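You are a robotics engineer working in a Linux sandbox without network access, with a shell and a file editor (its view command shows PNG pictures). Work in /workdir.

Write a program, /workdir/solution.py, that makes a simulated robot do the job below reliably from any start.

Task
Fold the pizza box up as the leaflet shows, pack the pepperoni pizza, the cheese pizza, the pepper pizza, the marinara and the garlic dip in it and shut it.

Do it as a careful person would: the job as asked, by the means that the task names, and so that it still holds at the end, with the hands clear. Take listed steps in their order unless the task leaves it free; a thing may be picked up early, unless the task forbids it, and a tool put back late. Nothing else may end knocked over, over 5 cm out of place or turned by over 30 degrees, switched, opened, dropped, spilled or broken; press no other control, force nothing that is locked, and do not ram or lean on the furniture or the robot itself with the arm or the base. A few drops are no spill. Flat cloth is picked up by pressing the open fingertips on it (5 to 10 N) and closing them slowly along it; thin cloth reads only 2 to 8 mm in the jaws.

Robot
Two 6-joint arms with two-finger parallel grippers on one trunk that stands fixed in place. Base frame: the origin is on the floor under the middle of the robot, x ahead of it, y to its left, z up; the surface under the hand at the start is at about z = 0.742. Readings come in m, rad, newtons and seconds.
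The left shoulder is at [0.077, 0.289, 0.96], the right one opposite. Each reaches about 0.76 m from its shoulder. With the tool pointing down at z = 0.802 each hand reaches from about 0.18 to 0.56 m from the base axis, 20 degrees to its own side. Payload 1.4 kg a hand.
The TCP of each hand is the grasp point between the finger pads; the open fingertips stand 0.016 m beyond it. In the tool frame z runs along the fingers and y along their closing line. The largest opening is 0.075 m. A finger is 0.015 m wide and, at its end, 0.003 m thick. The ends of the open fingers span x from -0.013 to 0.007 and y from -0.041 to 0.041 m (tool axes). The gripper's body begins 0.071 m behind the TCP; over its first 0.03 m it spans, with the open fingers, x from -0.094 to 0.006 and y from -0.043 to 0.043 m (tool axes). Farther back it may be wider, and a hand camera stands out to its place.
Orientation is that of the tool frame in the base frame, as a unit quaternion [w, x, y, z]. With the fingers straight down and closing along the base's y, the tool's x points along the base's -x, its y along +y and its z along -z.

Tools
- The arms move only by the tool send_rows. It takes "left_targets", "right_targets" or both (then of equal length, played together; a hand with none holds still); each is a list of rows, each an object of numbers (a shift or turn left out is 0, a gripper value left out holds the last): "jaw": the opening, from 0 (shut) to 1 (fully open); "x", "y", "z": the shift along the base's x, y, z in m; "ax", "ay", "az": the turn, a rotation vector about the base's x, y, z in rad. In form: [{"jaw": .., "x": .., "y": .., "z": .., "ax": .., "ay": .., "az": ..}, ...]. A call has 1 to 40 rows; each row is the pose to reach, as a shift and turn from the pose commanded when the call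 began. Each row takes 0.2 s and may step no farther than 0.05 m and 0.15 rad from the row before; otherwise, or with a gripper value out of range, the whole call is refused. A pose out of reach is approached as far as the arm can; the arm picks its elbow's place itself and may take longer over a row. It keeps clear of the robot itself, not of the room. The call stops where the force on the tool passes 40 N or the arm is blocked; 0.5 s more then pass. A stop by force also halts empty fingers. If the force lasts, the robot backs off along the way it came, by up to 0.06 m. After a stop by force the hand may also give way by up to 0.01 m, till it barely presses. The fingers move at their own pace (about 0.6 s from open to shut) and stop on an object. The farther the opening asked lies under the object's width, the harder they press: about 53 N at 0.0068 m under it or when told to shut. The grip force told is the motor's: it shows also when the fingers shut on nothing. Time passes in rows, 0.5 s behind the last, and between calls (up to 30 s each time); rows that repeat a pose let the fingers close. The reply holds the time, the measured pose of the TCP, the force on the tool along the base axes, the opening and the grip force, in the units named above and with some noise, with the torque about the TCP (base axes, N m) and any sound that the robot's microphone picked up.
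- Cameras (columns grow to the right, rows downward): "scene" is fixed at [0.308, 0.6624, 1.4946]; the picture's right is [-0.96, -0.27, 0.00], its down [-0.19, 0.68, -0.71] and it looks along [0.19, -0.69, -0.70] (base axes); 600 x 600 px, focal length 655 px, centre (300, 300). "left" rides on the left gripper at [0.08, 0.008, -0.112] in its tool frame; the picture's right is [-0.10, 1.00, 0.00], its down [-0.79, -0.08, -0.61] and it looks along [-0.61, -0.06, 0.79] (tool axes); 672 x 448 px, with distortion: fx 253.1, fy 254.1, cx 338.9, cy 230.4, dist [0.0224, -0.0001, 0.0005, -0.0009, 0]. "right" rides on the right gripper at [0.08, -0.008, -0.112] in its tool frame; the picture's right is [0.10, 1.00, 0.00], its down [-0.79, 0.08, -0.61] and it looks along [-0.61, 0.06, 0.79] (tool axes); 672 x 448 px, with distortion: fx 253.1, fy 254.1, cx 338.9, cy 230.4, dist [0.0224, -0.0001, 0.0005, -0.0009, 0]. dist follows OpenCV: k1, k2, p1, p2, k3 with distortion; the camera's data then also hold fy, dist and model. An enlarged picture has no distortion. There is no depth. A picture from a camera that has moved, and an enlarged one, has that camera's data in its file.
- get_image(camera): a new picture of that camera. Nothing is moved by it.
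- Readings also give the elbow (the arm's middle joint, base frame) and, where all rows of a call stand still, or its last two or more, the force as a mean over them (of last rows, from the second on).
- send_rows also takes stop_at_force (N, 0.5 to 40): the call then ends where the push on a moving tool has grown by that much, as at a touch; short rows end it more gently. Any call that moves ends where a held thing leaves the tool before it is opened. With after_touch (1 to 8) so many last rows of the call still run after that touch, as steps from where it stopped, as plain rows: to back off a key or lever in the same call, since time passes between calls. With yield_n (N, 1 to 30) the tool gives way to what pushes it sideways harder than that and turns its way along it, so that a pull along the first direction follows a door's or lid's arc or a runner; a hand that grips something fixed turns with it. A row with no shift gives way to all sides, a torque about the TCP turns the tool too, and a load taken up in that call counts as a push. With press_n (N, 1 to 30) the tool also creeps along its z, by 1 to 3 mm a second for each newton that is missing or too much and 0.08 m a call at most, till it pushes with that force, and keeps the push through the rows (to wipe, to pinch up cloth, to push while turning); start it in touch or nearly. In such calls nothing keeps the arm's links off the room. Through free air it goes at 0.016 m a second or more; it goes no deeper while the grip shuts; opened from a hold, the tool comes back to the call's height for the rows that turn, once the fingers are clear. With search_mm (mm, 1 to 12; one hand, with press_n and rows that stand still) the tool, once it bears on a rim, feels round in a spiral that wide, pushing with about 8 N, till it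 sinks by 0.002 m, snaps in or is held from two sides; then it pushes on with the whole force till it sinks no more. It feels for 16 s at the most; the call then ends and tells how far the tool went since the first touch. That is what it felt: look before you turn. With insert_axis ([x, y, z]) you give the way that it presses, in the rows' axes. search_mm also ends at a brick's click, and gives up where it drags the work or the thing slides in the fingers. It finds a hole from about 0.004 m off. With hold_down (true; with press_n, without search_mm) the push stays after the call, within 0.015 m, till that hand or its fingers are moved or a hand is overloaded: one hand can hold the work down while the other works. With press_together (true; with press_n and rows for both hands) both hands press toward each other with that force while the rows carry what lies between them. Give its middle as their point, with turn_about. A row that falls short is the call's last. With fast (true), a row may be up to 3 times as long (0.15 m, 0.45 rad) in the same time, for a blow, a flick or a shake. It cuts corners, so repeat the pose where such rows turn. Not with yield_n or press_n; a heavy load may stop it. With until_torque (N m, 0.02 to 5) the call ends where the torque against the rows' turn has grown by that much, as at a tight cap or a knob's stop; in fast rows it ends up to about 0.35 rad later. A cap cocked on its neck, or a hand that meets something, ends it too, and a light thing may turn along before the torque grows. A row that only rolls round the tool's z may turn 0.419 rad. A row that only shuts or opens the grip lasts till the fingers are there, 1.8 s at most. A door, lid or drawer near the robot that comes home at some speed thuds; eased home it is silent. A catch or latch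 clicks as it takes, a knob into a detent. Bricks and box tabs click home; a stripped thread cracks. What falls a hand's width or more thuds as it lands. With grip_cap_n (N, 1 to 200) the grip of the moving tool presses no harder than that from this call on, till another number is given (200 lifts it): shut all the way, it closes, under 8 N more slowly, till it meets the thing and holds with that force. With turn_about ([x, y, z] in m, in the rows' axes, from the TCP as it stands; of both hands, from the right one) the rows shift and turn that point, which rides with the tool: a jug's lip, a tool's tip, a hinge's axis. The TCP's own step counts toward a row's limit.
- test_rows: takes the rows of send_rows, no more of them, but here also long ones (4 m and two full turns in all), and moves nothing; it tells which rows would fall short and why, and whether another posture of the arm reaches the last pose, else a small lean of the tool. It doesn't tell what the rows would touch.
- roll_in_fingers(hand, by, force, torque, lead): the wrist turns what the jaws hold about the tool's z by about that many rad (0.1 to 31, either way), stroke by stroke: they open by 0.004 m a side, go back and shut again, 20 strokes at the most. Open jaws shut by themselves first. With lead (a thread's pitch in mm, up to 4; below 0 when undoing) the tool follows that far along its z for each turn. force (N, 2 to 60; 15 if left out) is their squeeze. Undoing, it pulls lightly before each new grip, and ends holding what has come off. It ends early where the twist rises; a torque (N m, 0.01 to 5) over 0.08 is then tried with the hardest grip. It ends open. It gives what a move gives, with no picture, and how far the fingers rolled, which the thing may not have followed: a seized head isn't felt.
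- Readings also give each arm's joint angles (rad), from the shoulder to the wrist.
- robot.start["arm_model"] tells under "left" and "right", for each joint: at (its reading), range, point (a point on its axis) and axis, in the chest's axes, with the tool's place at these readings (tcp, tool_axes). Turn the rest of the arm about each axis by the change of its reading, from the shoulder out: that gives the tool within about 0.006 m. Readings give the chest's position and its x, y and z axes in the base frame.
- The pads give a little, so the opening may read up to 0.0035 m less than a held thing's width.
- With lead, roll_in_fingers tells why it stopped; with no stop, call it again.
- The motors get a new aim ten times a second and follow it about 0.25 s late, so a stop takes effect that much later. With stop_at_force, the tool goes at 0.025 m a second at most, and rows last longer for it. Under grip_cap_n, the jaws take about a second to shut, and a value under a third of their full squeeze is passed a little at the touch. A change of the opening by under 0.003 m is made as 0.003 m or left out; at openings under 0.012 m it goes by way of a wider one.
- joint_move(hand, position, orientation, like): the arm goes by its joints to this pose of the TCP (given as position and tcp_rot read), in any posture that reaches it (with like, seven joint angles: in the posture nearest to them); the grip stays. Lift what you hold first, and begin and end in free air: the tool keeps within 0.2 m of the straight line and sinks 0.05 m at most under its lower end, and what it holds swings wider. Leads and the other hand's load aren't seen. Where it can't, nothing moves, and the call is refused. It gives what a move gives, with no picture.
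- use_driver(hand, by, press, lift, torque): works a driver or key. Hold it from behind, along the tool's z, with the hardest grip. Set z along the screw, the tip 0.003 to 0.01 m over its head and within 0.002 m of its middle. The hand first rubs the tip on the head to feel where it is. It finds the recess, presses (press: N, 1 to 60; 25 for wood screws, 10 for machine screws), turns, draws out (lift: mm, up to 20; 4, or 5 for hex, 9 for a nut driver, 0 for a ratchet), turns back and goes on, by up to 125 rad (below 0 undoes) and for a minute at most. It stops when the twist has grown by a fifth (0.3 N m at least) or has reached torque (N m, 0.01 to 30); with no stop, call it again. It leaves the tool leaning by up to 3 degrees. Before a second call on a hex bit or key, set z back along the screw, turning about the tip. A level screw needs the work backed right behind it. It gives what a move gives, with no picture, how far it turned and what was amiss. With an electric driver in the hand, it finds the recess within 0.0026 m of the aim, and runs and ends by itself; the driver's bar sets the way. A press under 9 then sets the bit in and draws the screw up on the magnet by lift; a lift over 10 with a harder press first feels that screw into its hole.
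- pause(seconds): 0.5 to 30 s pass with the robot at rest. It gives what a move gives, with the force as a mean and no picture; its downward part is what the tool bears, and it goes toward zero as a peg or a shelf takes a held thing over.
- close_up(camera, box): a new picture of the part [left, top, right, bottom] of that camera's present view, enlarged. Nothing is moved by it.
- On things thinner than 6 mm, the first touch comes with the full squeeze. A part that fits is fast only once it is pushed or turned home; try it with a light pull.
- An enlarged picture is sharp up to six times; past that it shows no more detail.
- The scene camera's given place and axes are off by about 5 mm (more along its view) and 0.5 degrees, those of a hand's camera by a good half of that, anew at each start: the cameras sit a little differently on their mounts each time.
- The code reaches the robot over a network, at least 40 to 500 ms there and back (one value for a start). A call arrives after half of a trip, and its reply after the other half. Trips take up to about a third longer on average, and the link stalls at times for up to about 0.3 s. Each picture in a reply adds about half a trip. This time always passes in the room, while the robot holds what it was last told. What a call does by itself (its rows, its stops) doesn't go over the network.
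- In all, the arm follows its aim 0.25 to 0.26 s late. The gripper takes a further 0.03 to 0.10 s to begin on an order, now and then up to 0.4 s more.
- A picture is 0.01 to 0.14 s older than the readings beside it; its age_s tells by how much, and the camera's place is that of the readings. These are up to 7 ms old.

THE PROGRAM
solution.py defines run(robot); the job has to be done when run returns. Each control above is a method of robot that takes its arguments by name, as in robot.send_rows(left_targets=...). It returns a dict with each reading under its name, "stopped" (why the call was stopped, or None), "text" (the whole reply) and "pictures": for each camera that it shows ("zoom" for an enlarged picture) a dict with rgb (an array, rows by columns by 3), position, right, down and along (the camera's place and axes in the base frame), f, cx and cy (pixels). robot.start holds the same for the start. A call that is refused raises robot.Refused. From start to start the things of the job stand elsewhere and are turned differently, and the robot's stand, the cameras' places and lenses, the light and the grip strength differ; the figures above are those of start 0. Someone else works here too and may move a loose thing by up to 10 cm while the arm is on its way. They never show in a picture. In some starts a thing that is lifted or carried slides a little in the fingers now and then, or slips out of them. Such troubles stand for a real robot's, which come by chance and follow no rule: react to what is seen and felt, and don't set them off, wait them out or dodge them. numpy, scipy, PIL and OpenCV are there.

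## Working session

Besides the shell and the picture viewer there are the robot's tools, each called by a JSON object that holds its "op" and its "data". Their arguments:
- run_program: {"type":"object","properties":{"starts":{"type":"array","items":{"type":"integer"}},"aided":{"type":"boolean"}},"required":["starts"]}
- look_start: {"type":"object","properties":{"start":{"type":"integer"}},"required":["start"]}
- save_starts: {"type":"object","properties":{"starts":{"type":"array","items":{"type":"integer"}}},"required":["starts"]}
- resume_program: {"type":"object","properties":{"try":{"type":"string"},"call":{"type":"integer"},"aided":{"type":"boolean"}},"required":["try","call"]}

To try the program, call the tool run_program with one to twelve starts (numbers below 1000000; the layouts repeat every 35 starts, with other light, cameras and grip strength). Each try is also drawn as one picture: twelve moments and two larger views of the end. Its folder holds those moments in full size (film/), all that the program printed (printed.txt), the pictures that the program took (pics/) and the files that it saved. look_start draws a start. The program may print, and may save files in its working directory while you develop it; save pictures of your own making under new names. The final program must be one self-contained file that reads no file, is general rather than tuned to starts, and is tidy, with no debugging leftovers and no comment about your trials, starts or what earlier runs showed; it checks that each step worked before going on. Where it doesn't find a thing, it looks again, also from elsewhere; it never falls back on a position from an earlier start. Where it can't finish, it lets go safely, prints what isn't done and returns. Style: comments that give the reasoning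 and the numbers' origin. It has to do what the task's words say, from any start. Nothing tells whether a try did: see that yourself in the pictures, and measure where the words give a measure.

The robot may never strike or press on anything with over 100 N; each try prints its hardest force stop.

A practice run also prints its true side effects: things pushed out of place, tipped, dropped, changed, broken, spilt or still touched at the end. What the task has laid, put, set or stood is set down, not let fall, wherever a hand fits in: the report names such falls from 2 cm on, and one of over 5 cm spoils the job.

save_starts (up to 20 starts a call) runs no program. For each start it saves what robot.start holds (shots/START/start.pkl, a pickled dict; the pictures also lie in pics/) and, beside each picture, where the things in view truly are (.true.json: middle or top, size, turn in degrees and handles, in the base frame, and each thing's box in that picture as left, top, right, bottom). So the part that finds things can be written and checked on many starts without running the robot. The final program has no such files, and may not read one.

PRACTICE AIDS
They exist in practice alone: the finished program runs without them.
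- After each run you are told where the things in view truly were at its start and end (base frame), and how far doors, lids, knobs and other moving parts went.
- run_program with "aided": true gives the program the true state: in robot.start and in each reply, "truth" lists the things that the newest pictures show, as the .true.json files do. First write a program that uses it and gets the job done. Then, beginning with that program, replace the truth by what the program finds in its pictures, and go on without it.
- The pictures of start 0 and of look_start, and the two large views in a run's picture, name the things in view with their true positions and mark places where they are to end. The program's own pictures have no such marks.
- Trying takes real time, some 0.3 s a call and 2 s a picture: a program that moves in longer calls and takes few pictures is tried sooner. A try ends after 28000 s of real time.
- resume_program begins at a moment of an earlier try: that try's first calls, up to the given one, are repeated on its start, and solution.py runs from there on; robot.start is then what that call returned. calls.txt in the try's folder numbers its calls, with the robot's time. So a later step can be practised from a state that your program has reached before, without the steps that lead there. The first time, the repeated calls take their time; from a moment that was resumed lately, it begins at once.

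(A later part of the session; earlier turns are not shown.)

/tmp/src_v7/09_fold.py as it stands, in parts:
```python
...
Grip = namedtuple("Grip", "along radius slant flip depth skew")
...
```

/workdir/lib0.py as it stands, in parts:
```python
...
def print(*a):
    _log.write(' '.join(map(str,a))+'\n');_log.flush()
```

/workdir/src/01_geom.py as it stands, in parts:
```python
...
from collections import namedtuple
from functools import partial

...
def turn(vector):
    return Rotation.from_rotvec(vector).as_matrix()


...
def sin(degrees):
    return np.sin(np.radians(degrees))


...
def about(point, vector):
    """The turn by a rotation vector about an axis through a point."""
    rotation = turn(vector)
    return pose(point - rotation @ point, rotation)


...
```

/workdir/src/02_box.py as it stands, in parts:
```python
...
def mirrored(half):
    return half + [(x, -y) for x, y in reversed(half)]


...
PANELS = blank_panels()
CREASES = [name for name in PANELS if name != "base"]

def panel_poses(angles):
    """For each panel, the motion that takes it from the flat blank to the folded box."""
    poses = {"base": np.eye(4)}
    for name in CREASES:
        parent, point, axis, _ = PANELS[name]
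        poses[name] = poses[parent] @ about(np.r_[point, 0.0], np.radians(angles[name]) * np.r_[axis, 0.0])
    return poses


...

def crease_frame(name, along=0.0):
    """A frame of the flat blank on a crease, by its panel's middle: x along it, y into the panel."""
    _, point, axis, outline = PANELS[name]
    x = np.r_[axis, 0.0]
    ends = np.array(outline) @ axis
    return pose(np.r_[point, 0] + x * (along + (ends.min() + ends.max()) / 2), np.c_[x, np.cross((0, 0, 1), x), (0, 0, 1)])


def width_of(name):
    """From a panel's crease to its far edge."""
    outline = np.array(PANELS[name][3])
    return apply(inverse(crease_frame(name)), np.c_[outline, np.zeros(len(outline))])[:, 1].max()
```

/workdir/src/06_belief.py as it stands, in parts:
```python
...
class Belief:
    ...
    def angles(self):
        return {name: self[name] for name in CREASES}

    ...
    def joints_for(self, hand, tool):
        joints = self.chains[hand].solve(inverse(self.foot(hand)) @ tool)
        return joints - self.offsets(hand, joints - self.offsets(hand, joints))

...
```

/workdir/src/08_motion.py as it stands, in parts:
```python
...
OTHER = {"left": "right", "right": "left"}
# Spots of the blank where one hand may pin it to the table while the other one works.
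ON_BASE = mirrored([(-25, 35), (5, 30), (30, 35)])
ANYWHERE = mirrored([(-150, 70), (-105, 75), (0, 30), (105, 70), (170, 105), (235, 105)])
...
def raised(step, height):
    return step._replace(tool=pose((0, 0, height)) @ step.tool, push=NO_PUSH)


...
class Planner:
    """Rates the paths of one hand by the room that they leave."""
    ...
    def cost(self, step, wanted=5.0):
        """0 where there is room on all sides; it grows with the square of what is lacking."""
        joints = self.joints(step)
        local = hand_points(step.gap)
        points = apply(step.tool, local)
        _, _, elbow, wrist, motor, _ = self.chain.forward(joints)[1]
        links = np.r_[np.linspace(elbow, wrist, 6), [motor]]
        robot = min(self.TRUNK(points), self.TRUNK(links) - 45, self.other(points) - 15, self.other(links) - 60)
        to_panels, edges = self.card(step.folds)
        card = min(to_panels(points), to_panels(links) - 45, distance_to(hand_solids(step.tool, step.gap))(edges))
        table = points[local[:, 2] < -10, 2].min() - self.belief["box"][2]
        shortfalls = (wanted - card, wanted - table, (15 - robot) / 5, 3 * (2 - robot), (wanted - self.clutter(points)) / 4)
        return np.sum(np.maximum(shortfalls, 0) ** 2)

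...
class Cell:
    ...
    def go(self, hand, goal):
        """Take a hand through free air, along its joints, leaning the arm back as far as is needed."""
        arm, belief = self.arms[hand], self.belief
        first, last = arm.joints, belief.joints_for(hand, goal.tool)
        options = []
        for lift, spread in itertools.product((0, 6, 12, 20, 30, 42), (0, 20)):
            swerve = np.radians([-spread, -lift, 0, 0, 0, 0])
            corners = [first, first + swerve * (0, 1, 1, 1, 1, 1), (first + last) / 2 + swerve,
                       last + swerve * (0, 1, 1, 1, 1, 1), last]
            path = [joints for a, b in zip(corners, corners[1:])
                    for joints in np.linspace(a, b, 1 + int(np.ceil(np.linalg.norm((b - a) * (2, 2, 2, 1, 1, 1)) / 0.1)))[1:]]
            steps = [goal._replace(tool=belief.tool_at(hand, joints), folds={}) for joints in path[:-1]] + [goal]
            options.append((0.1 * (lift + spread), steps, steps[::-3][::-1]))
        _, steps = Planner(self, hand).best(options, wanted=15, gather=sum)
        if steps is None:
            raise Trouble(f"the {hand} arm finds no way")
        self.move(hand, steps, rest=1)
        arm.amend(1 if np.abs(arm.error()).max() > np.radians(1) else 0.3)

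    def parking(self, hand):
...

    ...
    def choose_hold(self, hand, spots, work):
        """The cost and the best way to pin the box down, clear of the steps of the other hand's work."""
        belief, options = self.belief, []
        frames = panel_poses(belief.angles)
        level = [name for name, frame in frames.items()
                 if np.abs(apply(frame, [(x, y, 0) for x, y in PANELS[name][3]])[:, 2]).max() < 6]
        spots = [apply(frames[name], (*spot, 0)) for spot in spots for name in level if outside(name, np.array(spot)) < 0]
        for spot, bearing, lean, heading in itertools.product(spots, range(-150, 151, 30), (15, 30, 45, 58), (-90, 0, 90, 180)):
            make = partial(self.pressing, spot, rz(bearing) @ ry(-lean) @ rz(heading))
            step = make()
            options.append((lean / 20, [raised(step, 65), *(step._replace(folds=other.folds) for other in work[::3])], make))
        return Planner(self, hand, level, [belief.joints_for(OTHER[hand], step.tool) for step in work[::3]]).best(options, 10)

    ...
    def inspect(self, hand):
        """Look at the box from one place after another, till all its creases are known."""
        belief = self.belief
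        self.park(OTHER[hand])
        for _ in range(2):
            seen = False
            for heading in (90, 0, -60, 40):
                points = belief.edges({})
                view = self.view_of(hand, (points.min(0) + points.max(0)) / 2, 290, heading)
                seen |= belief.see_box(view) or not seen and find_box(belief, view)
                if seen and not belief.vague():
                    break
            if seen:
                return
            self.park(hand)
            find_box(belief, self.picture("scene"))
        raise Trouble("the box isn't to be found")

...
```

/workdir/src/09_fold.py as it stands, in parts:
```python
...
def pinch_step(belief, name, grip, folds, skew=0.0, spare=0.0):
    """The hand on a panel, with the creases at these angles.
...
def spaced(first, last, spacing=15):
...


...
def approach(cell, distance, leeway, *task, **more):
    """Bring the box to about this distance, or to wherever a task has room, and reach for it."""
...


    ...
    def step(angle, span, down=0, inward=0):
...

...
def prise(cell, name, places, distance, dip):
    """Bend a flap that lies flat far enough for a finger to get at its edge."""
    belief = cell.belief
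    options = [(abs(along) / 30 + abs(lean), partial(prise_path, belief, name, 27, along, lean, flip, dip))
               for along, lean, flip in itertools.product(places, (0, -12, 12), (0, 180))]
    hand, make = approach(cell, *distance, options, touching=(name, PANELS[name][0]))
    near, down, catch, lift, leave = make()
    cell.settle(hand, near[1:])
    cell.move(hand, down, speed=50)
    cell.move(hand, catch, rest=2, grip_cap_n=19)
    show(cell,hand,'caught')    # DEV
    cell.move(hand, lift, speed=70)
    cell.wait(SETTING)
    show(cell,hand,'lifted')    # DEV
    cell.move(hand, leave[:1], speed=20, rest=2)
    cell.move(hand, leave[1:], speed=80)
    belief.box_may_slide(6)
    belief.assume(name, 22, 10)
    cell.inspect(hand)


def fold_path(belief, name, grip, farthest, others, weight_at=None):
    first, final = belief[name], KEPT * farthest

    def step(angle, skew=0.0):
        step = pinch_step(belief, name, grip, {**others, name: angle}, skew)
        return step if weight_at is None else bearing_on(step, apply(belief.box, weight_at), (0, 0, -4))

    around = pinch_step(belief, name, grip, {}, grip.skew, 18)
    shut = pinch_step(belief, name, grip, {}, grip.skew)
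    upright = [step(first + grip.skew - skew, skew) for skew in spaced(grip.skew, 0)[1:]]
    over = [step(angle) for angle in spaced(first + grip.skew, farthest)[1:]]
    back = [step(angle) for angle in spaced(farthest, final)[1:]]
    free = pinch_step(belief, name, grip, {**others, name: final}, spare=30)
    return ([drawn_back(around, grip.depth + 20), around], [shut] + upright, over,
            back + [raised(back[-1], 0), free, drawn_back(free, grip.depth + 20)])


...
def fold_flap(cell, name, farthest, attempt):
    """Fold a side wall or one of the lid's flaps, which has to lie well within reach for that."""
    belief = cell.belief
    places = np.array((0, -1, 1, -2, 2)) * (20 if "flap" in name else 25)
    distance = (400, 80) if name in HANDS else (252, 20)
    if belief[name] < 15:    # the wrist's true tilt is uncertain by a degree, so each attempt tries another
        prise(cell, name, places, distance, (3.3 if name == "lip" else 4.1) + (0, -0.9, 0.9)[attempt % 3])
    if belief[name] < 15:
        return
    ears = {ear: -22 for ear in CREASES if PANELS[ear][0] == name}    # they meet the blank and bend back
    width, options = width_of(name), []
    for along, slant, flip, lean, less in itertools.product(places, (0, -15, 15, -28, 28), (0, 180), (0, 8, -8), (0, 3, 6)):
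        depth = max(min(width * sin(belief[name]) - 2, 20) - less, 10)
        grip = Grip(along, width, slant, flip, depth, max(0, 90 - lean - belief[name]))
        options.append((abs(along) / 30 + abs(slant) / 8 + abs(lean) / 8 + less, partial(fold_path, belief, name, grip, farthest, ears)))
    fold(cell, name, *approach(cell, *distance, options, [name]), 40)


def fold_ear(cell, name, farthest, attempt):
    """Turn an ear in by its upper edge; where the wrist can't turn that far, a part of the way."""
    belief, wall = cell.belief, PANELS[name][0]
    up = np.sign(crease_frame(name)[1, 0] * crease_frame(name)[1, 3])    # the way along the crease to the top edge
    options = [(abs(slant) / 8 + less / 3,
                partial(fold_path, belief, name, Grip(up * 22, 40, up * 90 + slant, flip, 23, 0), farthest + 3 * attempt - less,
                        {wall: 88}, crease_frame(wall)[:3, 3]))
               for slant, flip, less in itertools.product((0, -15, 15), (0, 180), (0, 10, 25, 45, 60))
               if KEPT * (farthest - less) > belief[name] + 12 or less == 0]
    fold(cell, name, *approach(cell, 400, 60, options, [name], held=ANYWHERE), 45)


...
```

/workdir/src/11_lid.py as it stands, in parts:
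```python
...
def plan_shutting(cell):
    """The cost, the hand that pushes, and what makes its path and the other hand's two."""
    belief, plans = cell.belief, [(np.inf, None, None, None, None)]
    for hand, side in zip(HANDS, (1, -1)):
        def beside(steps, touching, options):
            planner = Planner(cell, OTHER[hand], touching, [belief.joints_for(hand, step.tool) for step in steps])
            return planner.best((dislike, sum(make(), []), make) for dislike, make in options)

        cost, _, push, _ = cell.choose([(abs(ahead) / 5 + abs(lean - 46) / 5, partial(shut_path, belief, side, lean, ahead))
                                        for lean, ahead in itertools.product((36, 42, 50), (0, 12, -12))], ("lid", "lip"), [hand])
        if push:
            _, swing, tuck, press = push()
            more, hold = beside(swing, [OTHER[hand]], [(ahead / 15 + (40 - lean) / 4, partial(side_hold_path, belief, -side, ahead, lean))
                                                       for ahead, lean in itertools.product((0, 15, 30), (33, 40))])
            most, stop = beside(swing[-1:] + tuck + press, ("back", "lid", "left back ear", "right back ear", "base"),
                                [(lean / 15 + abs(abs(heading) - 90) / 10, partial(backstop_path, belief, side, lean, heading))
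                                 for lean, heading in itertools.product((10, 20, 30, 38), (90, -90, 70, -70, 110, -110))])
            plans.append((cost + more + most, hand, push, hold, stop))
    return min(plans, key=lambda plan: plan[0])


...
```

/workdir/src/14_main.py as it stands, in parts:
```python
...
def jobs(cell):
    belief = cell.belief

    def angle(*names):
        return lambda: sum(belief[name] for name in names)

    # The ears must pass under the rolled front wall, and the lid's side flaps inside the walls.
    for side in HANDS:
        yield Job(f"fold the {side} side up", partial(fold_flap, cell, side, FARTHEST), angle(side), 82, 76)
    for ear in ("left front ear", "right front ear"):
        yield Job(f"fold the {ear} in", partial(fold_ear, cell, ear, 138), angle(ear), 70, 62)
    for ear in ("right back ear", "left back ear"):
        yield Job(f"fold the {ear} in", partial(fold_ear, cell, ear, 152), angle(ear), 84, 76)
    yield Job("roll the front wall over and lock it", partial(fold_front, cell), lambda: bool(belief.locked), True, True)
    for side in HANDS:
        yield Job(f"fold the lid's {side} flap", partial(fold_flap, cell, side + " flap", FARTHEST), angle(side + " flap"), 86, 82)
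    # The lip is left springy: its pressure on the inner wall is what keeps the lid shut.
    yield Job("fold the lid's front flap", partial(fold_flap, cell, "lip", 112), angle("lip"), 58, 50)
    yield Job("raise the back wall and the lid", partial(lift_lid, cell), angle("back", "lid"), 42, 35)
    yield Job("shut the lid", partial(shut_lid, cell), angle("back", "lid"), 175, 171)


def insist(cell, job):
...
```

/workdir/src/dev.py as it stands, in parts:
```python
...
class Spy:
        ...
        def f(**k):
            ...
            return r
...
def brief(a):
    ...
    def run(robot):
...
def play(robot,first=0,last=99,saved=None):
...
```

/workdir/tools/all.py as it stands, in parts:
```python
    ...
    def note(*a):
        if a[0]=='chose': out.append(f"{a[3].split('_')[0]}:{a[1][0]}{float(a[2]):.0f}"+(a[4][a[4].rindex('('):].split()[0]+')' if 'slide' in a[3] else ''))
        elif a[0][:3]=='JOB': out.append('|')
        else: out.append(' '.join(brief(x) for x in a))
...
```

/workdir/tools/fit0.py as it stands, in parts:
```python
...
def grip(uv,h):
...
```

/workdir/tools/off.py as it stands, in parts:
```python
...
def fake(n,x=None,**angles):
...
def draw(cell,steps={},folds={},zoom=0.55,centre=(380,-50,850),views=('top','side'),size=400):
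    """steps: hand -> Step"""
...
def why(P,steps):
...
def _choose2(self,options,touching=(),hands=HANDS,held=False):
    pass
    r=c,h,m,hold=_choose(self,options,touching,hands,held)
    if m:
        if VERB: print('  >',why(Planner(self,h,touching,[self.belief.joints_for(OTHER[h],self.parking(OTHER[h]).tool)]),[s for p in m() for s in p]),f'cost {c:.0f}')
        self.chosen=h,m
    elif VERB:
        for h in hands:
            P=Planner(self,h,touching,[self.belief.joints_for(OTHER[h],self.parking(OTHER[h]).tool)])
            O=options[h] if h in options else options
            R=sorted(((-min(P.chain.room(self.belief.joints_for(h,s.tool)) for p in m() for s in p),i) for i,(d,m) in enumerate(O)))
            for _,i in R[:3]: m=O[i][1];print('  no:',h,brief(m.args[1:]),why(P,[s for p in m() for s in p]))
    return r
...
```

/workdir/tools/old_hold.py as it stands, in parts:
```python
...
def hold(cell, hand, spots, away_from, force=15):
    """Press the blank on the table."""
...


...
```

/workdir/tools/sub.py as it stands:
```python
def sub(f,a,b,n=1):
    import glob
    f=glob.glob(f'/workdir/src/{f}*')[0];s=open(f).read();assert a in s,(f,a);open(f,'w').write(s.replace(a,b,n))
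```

```bash
cd /workdir && cat > /tmp/a.py <<'E'
exec(open('tools/off.py').read())
make_room=lambda *a:None
def T(f,*a):
    t=time.time()
    try: f(*a)
    except Trouble as e: print(e)
    print('   time',round(time.time()-t,1))
E=dict(left=90,right=90,left_front_ear=80,right_front_ear=80,left_back_ear=90,right_back_ear=90)
T(fold_flap,fake(10,left=91,right=22,left_front_ear=-22,left_back_ear=-22),'right',155,0)
for x in(370,400): T(tip_box,fake(10,x,**E),'front',70,400,0)
T(roll_front,fake(0,420,**E,inner=93,front=6,top=5))
T(roll_front,fake(10,420,**E,inner=93,front=6,top=5))
import cProfile,pstats
cProfile.run("fold_ear(fake(10,400,left=90,right=90,left_front_ear=-22),'left front ear',138,0)",'/tmp/p');pstats.Stats('/tmp/p').sort_stats('cumtime').print_stats(22)
E
python3 /tmp/a.py | grep -v "^$" | cut -c1-150
```

```text
  > room 23(J5@12) trunk 54@1 other 294@12 card 2@12 clutter -4@1 /21 cost 78
chose right 78.2 fold_path (right (-25 50 28 180 11 68) 155 {right back ear:-22 right front ear:-22}) None
   time 7.2
  > room 21(J3@1) trunk 24@6 other 145@0 card 12@4 clutter 43@1 /13 cost 23
chose left 23.2 tip_path (left (35 50 -30 0 28 0) front 50) None
   time 3.3
  > room 7(J4@7) trunk 19@7 other 255@6 card 10@1 clutter 44@1 /15 cost 2
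chose right 2.4 tip_path (left (35 50 -15 0 28 0) front 70) None
   time 2.9
  > room 17(J3@12) trunk 30@0 other 71@1 card 11@14 clutter 12@1 /15 cost 118
no arm can get there
   time 1.0
  > room 22(J3@12) trunk 29@0 other 102@1 card 11@14 clutter 12@1 /15 cost 118
no arm can get there
   time 1.0
  > room 20(J6@14) trunk 2@4 other 232@0 card 4@14 clutter 35@1 /22 cost 25
chose right 24.8 fold_path (left front ear (22 40 75 0 23 0) 138 {left:88} (0 92 0)) [235. 105.   0.]
Mon Jan  4 06:01:27 2027    /tmp/p
         2833251 function calls (2832814 primitive calls) in 2.749 seconds
   Ordered by: cumulative time
   List reduced from 328 to 22 due to restriction <22>
   ncalls  tottime  percall  cumtime  percall filename:lineno(function)
        1    0.000    0.000    2.749    2.749 {built-in method builtins.exec}
        1    0.000    0.000    2.749    2.749 <string>:1(<module>)
        1    0.000    0.000    2.709    2.709 <string>:1437(fold_ear)
        1    0.000    0.000    2.245    2.245 <string>:1322(approach)
        1    0.000    0.000    2.245    2.245 <string>:1146(reach_for)
        1    0.000    0.000    1.845    1.845 <string>:81(_choose2)
        1    0.004    0.004    1.797    1.797 <string>:1131(choose)
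       10    0.011    0.001    1.233    0.123 <string>:970(best)
        1    0.012    0.012    1.014    1.014 <string>:1118(choose_hold)
        6    0.005    0.001    0.746    0.124 <string>:1067(go)
       64    0.001    0.000    0.712    0.011 <string>:1384(fold_path)
      731    0.013    0.000    0.708    0.001 <string>:956(cost)
     1096    0.011    0.000    0.642    0.001 <string>:1241(pinch_step)
      904    0.001    0.000    0.594    0.001 <string>:1387(step)
     1215    0.020    0.000    0.543    0.000 <string>:496(panels)
     6002    0.109    0.000    0.494    0.000 <string>:341(<lambda>)
     1216    0.059    0.000    0.491    0.000 <string>:124(panel_poses)
     6058    0.020    0.000    0.481    0.000 <string>:527(joints_for)
        1    0.000    0.000    0.462    0.462 <string>:1401(fold)
     9648    0.007    0.000    0.451    0.000 <string>:942(joints)
        1    0.000    0.000    0.407    0.407 <string>:1209(inspect)
```

```bash
cd /workdir && python3 - <<'E'
exec(open('/workdir/tools/sub.py').read())
sub('01','''    return Rotation.from_rotvec(vector).as_matrix()''','''    return cv2.Rodrigues(np.asarray(vector, float))[0]''')
sub('01','from functools import partial','from functools import lru_cache, partial')
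sub('02','''    poses = {"base": np.eye(4)}
    for name in CREASES:
        parent, point, axis, _ = PANELS[name]
        poses[name] = poses[parent] @ about(np.r_[point, 0.0], np.radians(angles[name]) * np.r_[axis, 0.0])
    return poses
''','''    poses = {"base": np.eye(4)}
    for name in CREASES:
        poses[name] = poses[PANELS[name][0]] @ hinged(name, angles[name])
    return poses
''')
sub('02','''def panel_poses(angles):''','''@lru_cache(2000)
def hinged(name, angle):
    _, point, axis, _ = PANELS[name]
    return about(np.r_[point, 0.0], np.radians(angle) * np.r_[axis, 0.0])


def panel_poses(angles):''')
sub('02','def crease_frame(','@lru_cache(None)\ndef crease_frame(')
sub('02','def width_of(','@lru_cache(None)\ndef width_of(')
s=open('tools/off.py').read()
s=s.replace("        self.chosen=h,m\n","""        self.chosen=h,m
        if VERB and hold:
            w=sum(m(),[])[::3];st=hold();self.hold=st
            print('  hold',brief(hold.args[1]),why(Planner(self,OTHER[h],[n for n in PANELS if n=='base' or abs(self.belief[n])<7],[self.belief.joints_for(h,s.tool) for s in w]),[raised(st,65)]+[st._replace(folds=o.folds) for o in w]))
""")
open('tools/off.py','w').write(s)
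s=open('tools/all.py').read()
s=s.replace("out.append('|')","out.append('='+a[0].split()[-1]+' |')");open('tools/all.py','w').write(s)
E
cat > /tmp/a.py <<'E'
exec(open('tools/off.py').read())
make_room=lambda *a:None
def T(f,*a):
    try: f(*a)
    except Trouble as e: print(e)
E=dict(left=90,right=90,left_front_ear=80,right_front_ear=80,left_back_ear=90,right_back_ear=90)
ims=[]
for k in (dict(),dict(left_back_ear=78,right_back_ear=78,front=10)):
    c=fake(10,420,**{**E,**dict(inner=93,front=6,top=5),**k});T(roll_front,c)
    h,m=c.chosen;S=sum(m(),[])
    if not k: ims=[draw(c,{h:S[i],OTHER[h]:c.hold},zoom=.8,centre=(400,-160,850)) for i in(1,6,12)]
cv2.imwrite('v/m.png',np.hstack(ims))
for a in (-22,60,80):
  for n in('left back ear','right back ear'): print(n,a);T(fold_ear,fake(10,400,**{**E,n.replace(' ','_'):a}),n,152,0)
E
python3 /tmp/a.py | grep -v "^$" | cut -c1-150; grep -h chose runs/04[23]_start10/log.txt
```

```text
chose left 29.7 roll_path ((0 -24 38 180)) (30, -35)
chose right 0.2 slide_path (right (-35 50 0 180 25 0) (270 -150 737)) None
chose right 0.5 prise_path (left flap 42 40 -15 0 0) None
chose right 24.2 fold_path (left flap (-15 42 0 0 16 57) 155 {}) None
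chose right 7.9 prise_path (right flap 42 40 0 12 180) None
chose right 57.4 fold_path (right flap (15 42 28 180 15 66) 155 {}) None
chose left 29.7 roll_path ((0 -24 38 180)) (30, -35)Traceback (most recent call last):
  File "/tmp/a.py", line 9, in <module>
    c=fake(10,420,**{**E,**dict(inner=93,front=6,top=5),**k});T(roll_front,c)
  File "<string>", line 29, in fake
  File "<string>", line 1006, in __init__
  File "<string>", line 228, in __init__
  File "<string>", line 235, in forward
  File "<string>", line 20, in turn
cv2.error: OpenCV(4.12.0) /io/opencv/modules/calib3d/src/calibration_base.cpp:131: error: (-2:Unspecified error) in function 'void cv::Rodrigues(cv::InputArray, cv::OutputArray, cv::OutputArray)'
> Input matrix must be 1x3 or 3x1 for a rotation vector, or 3x3 for a rotation matrix:
>     '((srcSz == Size(3, 1) || srcSz == Size(1, 3)) && srccn == 1) || (srcSz == Size(1, 1) && srccn == 3) || (srcSz == Size(3, 3) && srccn == 1)'
> where
>     'srcSz' is [3 x 6]
```

View /workdir/v/m.png

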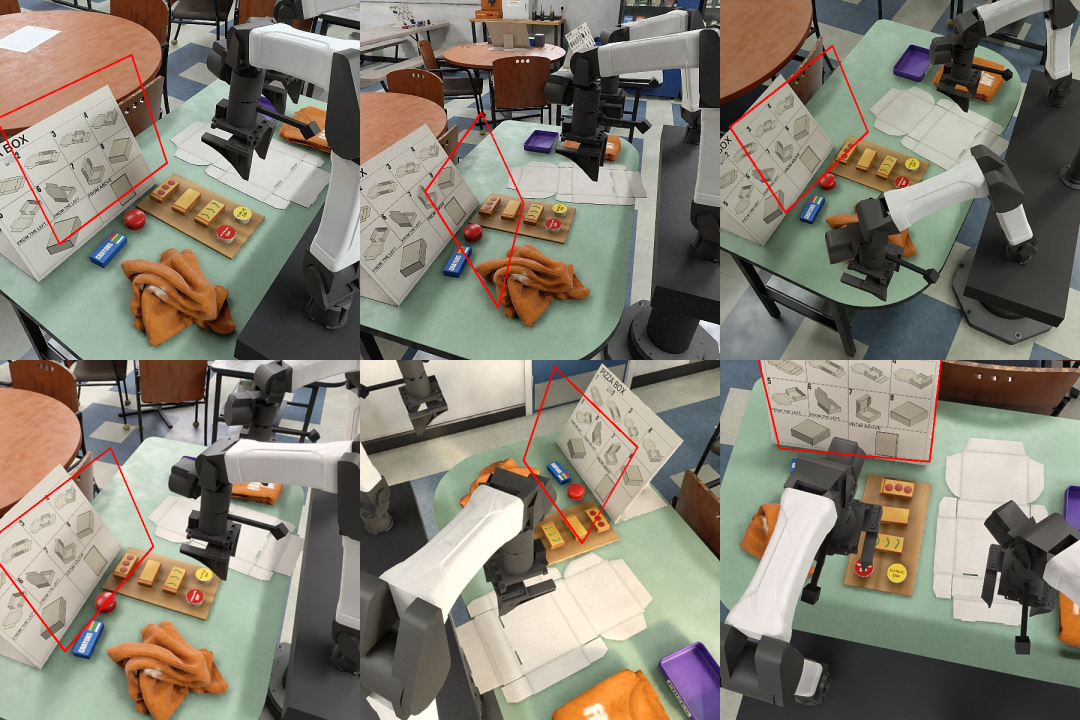

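```bash
cd /workdir && rm -f v/m.png; python3 - <<'E'
exec(open('/workdir/tools/sub.py').read())
sub('01','''    return cv2.Rodrigues(np.asarray(vector, float))[0]''','''    return Rotation.from_rotvec(vector).as_matrix()''')
E
python3 /tmp/a.py | grep -v "^$" | cut -c1-150
```

```text
  > room 22(J3@12) trunk 29@0 other 102@1 card 11@14 clutter 12@1 /15 cost 118
  hold (13 -22 97) room 19(J3@0) trunk 88@0 other 3@0 card -1@1 clutter 57@1 /6
no arm can get there
  > room 22(J3@12) trunk 29@0 other 102@1 card 11@14 clutter 12@1 /15 cost 53
  hold (13 -22 97) room 19(J3@0) trunk 88@0 other 3@0 card 3@1 clutter 57@1 /6
chose left 53.1 roll_path ((0 -24 38 180)) [ 30. -35.   0.]
ridge 3.0 (-55, 30, 0)
left back ear -22
  no: left (left back ear (-22 40 -105 0 23 0) 92 {left:88} (0 92 0)) room -16(J3@7) trunk 44@11 other 132@13 card 19@8 clutter 31@1 /18
  no: left (left back ear (-22 40 -105 0 23 0) 107 {left:88} (0 92 0)) room -16(J3@7) trunk 44@12 other 132@12 card 20@8 clutter 31@1 /19
  no: left (left back ear (-22 40 -105 0 23 0) 142 {left:88} (0 92 0)) room -16(J3@7) trunk 44@12 other 132@9 card 10@14 clutter 31@1 /22
  no: right (left back ear (-22 40 -105 0 23 0) 92 {left:88} (0 92 0)) room -4(J6@11) trunk 82@17 other 284@17 card 19@8 clutter 31@1 /18
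  no: right (left back ear (-22 40 -105 0 23 0) 107 {left:88} (0 92 0)) room -20(J6@12) trunk 78@12 other 282@18 card 20@8 clutter 31@1 /19
  no: right (left back ear (-22 40 -90 0 23 0) 107 {left:88} (0 92 0)) room -20(J4@0) trunk 73@11 other 295@0 card 23@3 clutter 30@1 /19
no arm can get there
right back ear -22
  > room 12(J6@13) trunk 78@10 other 377@13 card 17@13 clutter 15@1 /21 cost 9
  hold (13 22 97) room 10(J6@0) trunk 35@1 other 23@1 card 17@1 clutter 11@1 /8
chose right 9.1 fold_path (right back ear (22 40 90 180 23 0) 127 {right:88} (0 -92 0)) [-150.   70.    0.]
left back ear 60
  > room 16(J3@0) trunk 69@12 other 315@9 card 3@9 clutter 56@9 /17 cost 13
  hold (-25 43 87) room 27(J6@0) trunk 8@0 other 27@1 card 16@1 clutter 21@1 /7
chose right 13.1 fold_path (left back ear (-22 40 -75 180 23 0) 142 {left:88} (0 92 0)) [-105.   75.    0.]
right back ear 60
  > room 12(J6@8) trunk 76@5 other 377@8 card 17@8 clutter 61@8 /16 cost 9
  hold (13 22 97) room 10(J6@0) trunk 35@1 other 23@1 card 17@1 clutter 11@1 /7
chose right 9.1 fold_path (right back ear (22 40 90 180 23 0) 127 {right:88} (0 -92 0)) [-150.   70.    0.]
left back ear 80
  > room 20(J3@0) trunk 70@4 other 309@8 card 0@8 clutter 56@8 /17 cost 29
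  hold (-22 13 97) room 26(J3@0) trunk 22@1 other 9@1 card 19@2 clutter 52@1 /7
chose right 28.9 fold_path (left back ear (-22 40 -75 180 23 0) 152 {left:88} (0 92 0)) [-105.   75.    0.]
right back ear 80
  > room 8(J6@0) trunk 89@8 other 409@0 card -1@8 clutter 30@10 /17 cost 35
  hold (13 22 97) room 10(J6@0) trunk 35@1 other 47@1 card 17@1 clutter 11@1 /7
chose right 35.1 fold_path (right back ear (22 40 90 0 23 0) 152 {right:88} (0 -92 0)) [-150.   70.    0.]
```

```bash
cd /workdir && cat > /tmp/a.py <<'E'
exec(open('tools/off.py').read())
c=fake(10,left=91,right=22,left_front_ear=-22,left_back_ear=-22);b=c.belief
P=Planner(c,'right',['right'],[b.joints_for('left',c.parking('left').tool)])
for g in (Grip(0,49.7,15,180,12,66),Grip(-25,49.7,28,180,11,68),Grip(0,49.7,0,180,12,66),Grip(0,49.7,0,0,12,66),Grip(0,49.7,15,0,12,66),Grip(0,49.7,-15,0,12,66)):
    S=sum(fold_path(b,'right',g,155,{'right back ear':-22,'right front ear':-22}),[])
    print(g,why(P,S),[round(P.cost(s)) for s in S])
E
python3 /tmp/a.py; sed -n 52,60p src/03_arm.py
```

```text
Grip(along=0, radius=49.7, slant=15, flip=180, depth=12, skew=66) room 6(J4@12) trunk 62@3 other 291@12 card 3@12 clutter -4@1 /21 [0, 5, 1, 0, 0, 0, 0, 0, 0, 0, 0, 0, 101, 0, 0, 0, 0, 0, 0, 0, 0]
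Grip(along=-25, radius=49.7, slant=28, flip=180, depth=11, skew=68) room 23(J5@12) trunk 53@1 other 295@12 card 2@12 clutter -5@1 /21 [0, 8, 0, 0, 0, 0, 0, 0, 0, 0, 0, 0, 73, 0, 0, 0, 0, 0, 0, 0, 0]
Grip(along=0, radius=49.7, slant=0, flip=180, depth=12, skew=66) room -14(J4@12) trunk 76@10 other 298@12 card 3@12 clutter -4@1 /21 [0, 5, 1, 0, 0, 0, 0, 0, 0, 0, 0, 0, 397, 0, 0, 0, 0, 0, 0, 0, 0]
Grip(along=0, radius=49.7, slant=0, flip=0, depth=12, skew=66) room -54(J6@3) trunk 54@11 other 283@12 card 3@12 clutter -4@1 /21 [0, 5, 1, 0, 0, 0, 0, 0, 0, 0, 0, 0, 371, 0, 0, 0, 0, 0, 0, 0, 0]
Grip(along=0, radius=49.7, slant=15, flip=0, depth=12, skew=66) room -53(J6@3) trunk 25@5 other 285@12 card -1@12 clutter -9@1 /21 [1, 12, 8, 0, 0, 0, 0, 0, 0, 0, 0, 0, 1085, 0, 0, 0, 0, 0, 0, 0, 0]
Grip(along=0, radius=49.7, slant=-15, flip=0, depth=12, skew=66) room -56(J6@0) trunk 64@14 other 282@12 card 3@12 clutter -4@1 /21 [0, 5, 1, 0, 0, 0, 0, 0, 0, 0, 0, 0, 293, 0, 0, 0, 0, 0, 0, 0, 0]
    def within(self, joints):
        low, high = self.limits.T + [[0.01], [-0.01]]
        low[2] = np.radians(20)
        return np.clip(joints, low, high)

    def room(self, joints):
        """Degrees left before a joint's end, or half the mm left before the elbow is straight (at 14 degrees)."""
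        bend = joints[2] - np.radians(14)
        return min(np.degrees(min((joints - self.limits[:, 0]).min(), (self.limits[:, 1] - joints).min())), 32 * bend * abs(bend))
```

```bash
cd /workdir && python3 - <<'E'
exec(open('/workdir/tools/sub.py').read())
sub('08','to_panels(links) - 45','to_panels(links) - 38')
sub('08','ON_BASE = mirrored([(-25, 35), (5, 30), (30, 35)])','ON_BASE = mirrored([(-25, 35), (5, 30), (20, 35), (30, 35), (28, 18)])')
sub('08','(15, 30, 45, 58), (-90, 0, 90, 180))','(15, 30, 45, 58), range(-180, 180, 45))')
E
(timeout 575 python3 tools/all.py 10 0 2 5 > /tmp/o1 &  timeout 575 python3 tools/all.py 7 19 8 14 > /tmp/o2; wait); grep -hv "^Trouble" /tmp/o1 /tmp/o2 | sed 's/TROUBLE [^|]*there/X/g'
```

```text
10 [ 381. -158.   -4.] prise:r0 fold:r1 =93 | prise:r12 fold:r14 =93 | fold:r19 =77 | fold:r18 =56 | fold:r2 =85 | fold:r9 =76 | fold:r40 =93 | X =-22 | X =-22 | X =-22 | X =-22 | X =-22 | FAIL five attempts have failed 95s
0 [ 313. -191.   -6.] prise:r0 fold:r1 =93 | slide:r0(400) prise:r12 fold:r13 =93 | slide:r0(370) fold:r18 =77 | slide:r0(400) fold:r19 =56 | fold:r6 =85 | fold:r9 =76 | fold:r35 =93 | slide:r0(340) fold:r40 =55 | slide:r0(400) fold:r12 =78 | tip:r4 fold:r0 double:l2 roll:l18 ridge 3 (-55 30 0) =1 | slide:r0(252) prise:r0 fold:r2 =93 | prise:r2 fold:r9 =93 | prise:r0 X =22 | X =22 | X =22 | X =22 | X =22 | FAIL five attempts have failed 159s
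2 [ 453. -175.    3.] prise:r0 fold:r1 =93 | prise:r12 fold:r13 =93 | slide:r0(430) fold:r8 =83 | fold:r18 =68 | fold:r5 =85 | fold:r18 =64 | fold:r41 =87 | fold:r27 =55 | fold:r12 =78 | tip:r3 fold:r2 double:r2 slide:r0(420) roll:l5 ridge 3 (-55 30 0) =1 | slide:r0(252) prise:r0 fold:r2 =93 | prise:r2 fold:r8 =93 | prise:r0 X =22 | X =22 | X =22 | X =22 | X =22 | FAIL five attempts have failed 150s
5 [ 381. -106.   13.] prise:r0 fold:r1 =93 | prise:r12 fold:r13 =93 | fold:r12 =77 | fold:r18 =56 | fold:r1 =85 | fold:r14 =76 | fold:r30 =93 | fold:l3 =91 | slide:l0(430) tip:l2 fold:r2 double:r1 slide:l0(405) roll:l18 ridge 3 (-55 30 0) =1 | slide:r0(252) prise:r1 fold:r5 =93 | prise:r2 fold:r9 =93 | prise:r3 X =22 | X =22 | X =22 | X =22 | X =22 | FAIL five attempts have failed 139s
7 [ 356. -136.  -15.] prise:r0 fold:r1 =93 | prise:r12 fold:r30 =93 | slide:r0(400) fold:l23 =47 | fold:l3 =85 | fold:r25 =47 | fold:r3 =85 | fold:r4 =85 | X =-22 | X =-22 | X =-22 | X =-22 | X =-22 | FAIL five attempts have failed 110s
19 [456. -32.   6.] prise:l13 fold:r5 =93 | prise:r13 fold:r26 =93 | slide:l1(430) fold:r11 =83 | fold:r21 =56 | fold:r2 =85 | fold:r11 =76 | slide:l0(400) fold:r90 =93 | fold:l4 =91 | tip:l7 fold:l2 double:r1 roll:l9 ridge 3 (-55 30 0) =1 | slide:l0(252) prise:r13 fold:r9 =93 | prise:r2 fold:l48 =93 | slide:l0(232) prise:r4 X =22 | X =22 | X =22 | X =22 | X =22 | FAIL five attempts have failed 192s
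8 [ 366. -204.  -10.] prise:r0 fold:r1 =93 | prise:r12 fold:r13 =93 | slide:r0(340) fold:r17 =77 | slide:r0(400) fold:r19 =56 | fold:r4 =85 | fold:r9 =76 | fold:r38 =93 | X =-22 | X =-22 | X =-22 | X =-22 | X =-22 | FAIL five attempts have failed 64s
14 [ 374. -145.   14.] prise:r0 fold:r1 =93 | prise:r12 fold:r13 =93 | fold:r12 =77 | fold:r13 =68 | fold:r1 =85 | fold:r16 =64 | fold:r33 =87 | fold:l3 =91 | slide:r0(430) tip:l5 fold:r2 double:r1 slide:r0(420) roll:l12 ridge 3 (-55 20 0) =1 | slide:r0(252) prise:r0 fold:r2 =93 | prise:r2 fold:r8 =93 | prise:r0 X =22 | X =22 | X =22 | X =22 | X =22 | FAIL five attempts have failed 138s
```

```bash
cd /workdir && python3 - <<'E'
exec(open('/workdir/tools/sub.py').read())
sub('09','(0, 10, 25, 45, 60))','(0, 10, 25, 45, 60, 75, 88))')
sub('09','*approach(cell, 400, 60, options, [name], held=ANYWHERE)','*approach(cell, 400, 60, options, [name, wall], held=ANYWHERE)')
sub('14','angle(ear), 84, 76)','angle(ear), 86, 84)')
E
cat > /tmp/a.py <<'E'
exec(open('tools/off.py').read())
E=dict(left=90,right=90,left_front_ear=90,right_front_ear=90,left_back_ear=90,right_back_ear=90,front=90,top=86,inner=93,left_flap=92,right_flap=92)
c=fake(10,252,lip=22,**E);b=c.belief
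P=Planner(c,'right',['lip'],[b.joints_for('left',c.parking('left').tool)])
for g in (Grip(0,43,0,0,12,66),Grip(0,43,0,180,12,66),Grip(0,43,15,0,12,60),Grip(0,43,-15,180,12,60),Grip(25,43,15,180,12,60),Grip(-25,43,-15,0,12,60)):
    S=sum(fold_path(b,'lip',g,112,{}),[])
    print(g[2:],why(P,S),[round(P.cost(s)) for s in S])
E
python3 /tmp/a.py; grep -h "lip" runs/064_start10/log.txt | cut -c1-160 | head
```

```text
(0, 0, 12, 66) room -45(J4@15) trunk 77@9 other 377@9 card 3@1 clutter 60@1 /16 [0, 5, 2, 0, 0, 0, 0, 0, 0, 0, 0, 0, 0, 0, 0, 0]
(0, 180, 12, 66) room -49(J4@15) trunk 77@8 other 347@8 card 3@1 clutter 70@4 /16 [0, 5, 2, 0, 0, 0, 0, 0, 0, 0, 0, 0, 0, 0, 0, 0]
(15, 0, 12, 60) room -37(J4@16) trunk 79@11 other 405@10 card 5@1 clutter 38@16 /17 [0, 0, 0, 0, 0, 0, 0, 0, 0, 0, 0, 0, 0, 0, 0, 0, 0]
(-15, 180, 12, 60) room -56(J4@16) trunk 67@10 other 313@9 card 5@1 clutter 49@0 /17 [0, 0, 0, 0, 0, 0, 0, 0, 0, 0, 0, 0, 0, 0, 0, 0, 0]
(15, 180, 12, 60) room -42(J4@16) trunk 76@10 other 378@10 card 5@1 clutter 45@1 /17 [0, 0, 0, 0, 0, 0, 0, 0, 0, 0, 0, 0, 0, 0, 0, 0, 0]
(-15, 0, 12, 60) room -55(J4@16) trunk 72@9 other 327@0 card 5@1 clutter 65@1 /17 [0, 0, 0, 0, 0, 0, 0, 0, 0, 0, 0, 0, 0, 0, 0, 0, 0]
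chose right 0.0 prise_path (lip 27 0 0 0 3) None
#380 lifted r tip [266.7   0.    5. ] err [ -6.    0.  -11.1] rot [-0.6  1.2  0.2] F [ 5.4 -0.5 19.7] gap 48.4/9 T lip=41 box=(249 -153 737 y-4 t0)
chose right 0.0 prise_path (lip 27 0 0 0 3) None
  look 385_right q=0.85/0.90rf E rf=132(92) T lip=19
#390 lifted r tip [261.9   0.    4.9] err [-10.9   0.  -11.3] rot [-0.9  2.   0.7] F [ 5.2  0.8 20.9] gap 48.3/7 T lip=66 box=(247 -153 737 y-4 t0)
chose right 14.0 fold_path (lip (25 43 0 180 20 50) 155 {}) None
  look 395_right q=0.95  T lip=37
#400 over r tip [247.9 -26.4  12.4] err [-1.2 -1.4  2.6] rot [-0.5 -0.2  0. ] F [-0.8 -1.4  4.3] gap 2.1/53 T lid=3 lip=151 box=(235 -154 737 y-3 t0)
MARK lip call 405 t 1293.80
  look 407_right q=0.82/0.82lip E dbox=[-3.   2.4  0.1  0.6] T inner=97
```

```bash
cd /workdir && python3 - <<'E'
exec(open('/workdir/tools/sub.py').read())
sub('09','''    back = [step(angle) for angle in spaced(farthest, final)[1:]]
    free = pinch_step(belief, name, grip, {**others, name: final}, spare=30)
''','''    last = max(final, first + grip.skew)
    back = [step(angle) for angle in spaced(farthest, last)[1:]]
    free = pinch_step(belief, name, grip, {**others, name: final}, last - final, 30)
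''')
sub('09','''    if belief[name] < 15:    # the wrist's true tilt is uncertain by a degree, so each attempt tries another
        prise(cell, name, places, distance, (3.3 if name == "lip" else 4.1) + (0, -0.9, 0.9)[attempt % 3])
    if belief[name] < 15:
        return
''','''    for _ in range(2):
        if width * sin(belief[name]) < 14:
            # The wrist's true tilt is uncertain by a degree, so each attempt tries another.
            prise(cell, name, places, distance, (3.3 if name == "lip" else 4.1) + (0, -0.9, 0.9)[attempt % 3])
    if width * sin(belief[name]) < 12:
        return
''')
sub('09','''    width, options = width_of(name), []
''','''    options = []
''')
sub('09','''    belief = cell.belief
    places = np.array''','''    belief, width = cell.belief, width_of(name)
    places = np.array''')
E
(timeout 575 python3 tools/all.py 10 0 2 > /tmp/o1 &  timeout 575 python3 tools/all.py 7 19 8 > /tmp/o2; wait); grep -hv "^Trouble" /tmp/o1 /tmp/o2 | sed 's/TROUBLE [^|]*there/X/g'
```

```text
10 [ 381. -158.   -4.] prise:r0 fold:r1 =93 | prise:r12 fold:r14 =93 | fold:r8 =83 | fold:r16 =56 | fold:r2 =85 | fold:r9 =76 | fold:r3 =93 | fold:r28 =46 | fold:r3 =93 | slide:r0(400) tip:l2 fold:r0 double:l2 roll:l19 ridge 3 (-55 30 0) =1 | slide:r0(252) prise:r0 fold:r3 =93 | prise:r2 fold:r13 =93 | prise:r0 fold:r4 =67 | slide:r0(340) tip:r11 raise:l4 =48 | shut 22 left ((1 50 12) (-1 0 33) (1 10 -90)) =179 | 113s
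0 [ 313. -191.   -6.] prise:r0 fold:r1 =93 | slide:r0(400) prise:r12 fold:r13 =93 | slide:r0(370) fold:r7 =83 | fold:r15 =68 | fold:r6 =85 | fold:r9 =76 | fold:r1 =93 | fold:r31 =46 | fold:r6 =93 | slide:r0(400) tip:r4 fold:r0 double:l2 roll:l18 ridge 3 (-55 30 0) =1 | slide:r0(252) prise:r0 fold:r2 =93 | prise:r2 fold:r9 =93 | prise:r0 fold:r2 =67 | slide:r0(340) tip:r4 raise:r16 =48 | shut 29 left ((1 50 12) (-1 0 33) (1 10 -90)) =179 | 134s
2 [ 453. -175.    3.] prise:r0 fold:r1 =93 | prise:r12 fold:r13 =93 | slide:r0(400) fold:r6 =83 | fold:r12 =68 | fold:r3 =85 | fold:r16 =64 | fold:r3 =93 | fold:r31 =55 | fold:r8 =93 | tip:l4 fold:r0 double:r2 roll:l3 ridge 3 (-55 30 0) =1 | slide:r0(252) prise:r0 fold:r2 =93 | prise:r2 fold:r8 =93 | prise:r0 fold:r9 =67 | slide:r0(340) tip:r7 raise:l2 =48 | shut 22 left ((1 50 12) (-1 0 33) (1 10 -90)) =179 | 106s
7 [ 356. -136.  -15.] prise:r0 fold:r1 =93 | prise:r12 fold:r30 =93 | fold:l23 =47 | fold:l3 =85 | slide:r0(400) fold:r23 =47 | fold:r3 =85 | fold:r4 =85 | fold:r3 =93 | fold:r32 =38 | fold:r2 =93 | tip:r0 fold:r0 double:l2 roll:l18 ridge 2 (-55 20 0) =1 | slide:r0(252) prise:r0 fold:r8 =93 | prise:r2 fold:r53 =93 | prise:r0 fold:r3 =67 | slide:r0(340) tip:r12 raise:r8 =48 | slide:l1(360) shut 22 left ((1 50 12) (-1 0 33) (1 10 -90)) =179 | 154s
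19 [456. -32.   6.] prise:l13 fold:r5 =93 | prise:r13 fold:r26 =93 | slide:l1(400) fold:r8 =83 | fold:r18 =56 | fold:r1 =85 | fold:r11 =76 | fold:r11 =93 | fold:l4 =91 | tip:l7 fold:l2 double:r1 roll:l9 ridge 3 (-55 30 0) =1 | slide:l0(252) prise:r13 fold:r9 =93 | prise:r2 fold:l48 =93 | slide:l0(232) prise:r4 fold:r10 =67 | slide:l0(340) tip:r5 raise:l1 =48 | shut 25 left ((1 36 12) (-1 0 33) (1 20 -90)) =179 | 165s
8 [ 366. -204.  -10.] prise:r0 fold:r1 =93 | prise:r12 fold:r13 =93 | slide:r0(340) fold:r6 =83 | slide:r0(400) fold:r18 =56 | fold:r4 =85 | fold:r9 =76 | fold:r1 =93 | fold:r28 =46 | fold:r2 =93 | tip:r2 fold:r0 double:l2 roll:l18 ridge 3 (-55 30 0) =1 | slide:r0(252) prise:r0 fold:r2 =93 | prise:r2 fold:r9 =93 | prise:r0 fold:r1 =67 | slide:r0(340) tip:r4 raise:r16 =48 | slide:r1(360) shut 25 left ((1 50 12) (-1 0 33) (1 10 -90)) =179 | 109s
```

```bash
cd /workdir && cat > exp.py <<'E'
@guarded
def run(robot):
    play(robot)
E
./mk
```

```text
(no output)
```

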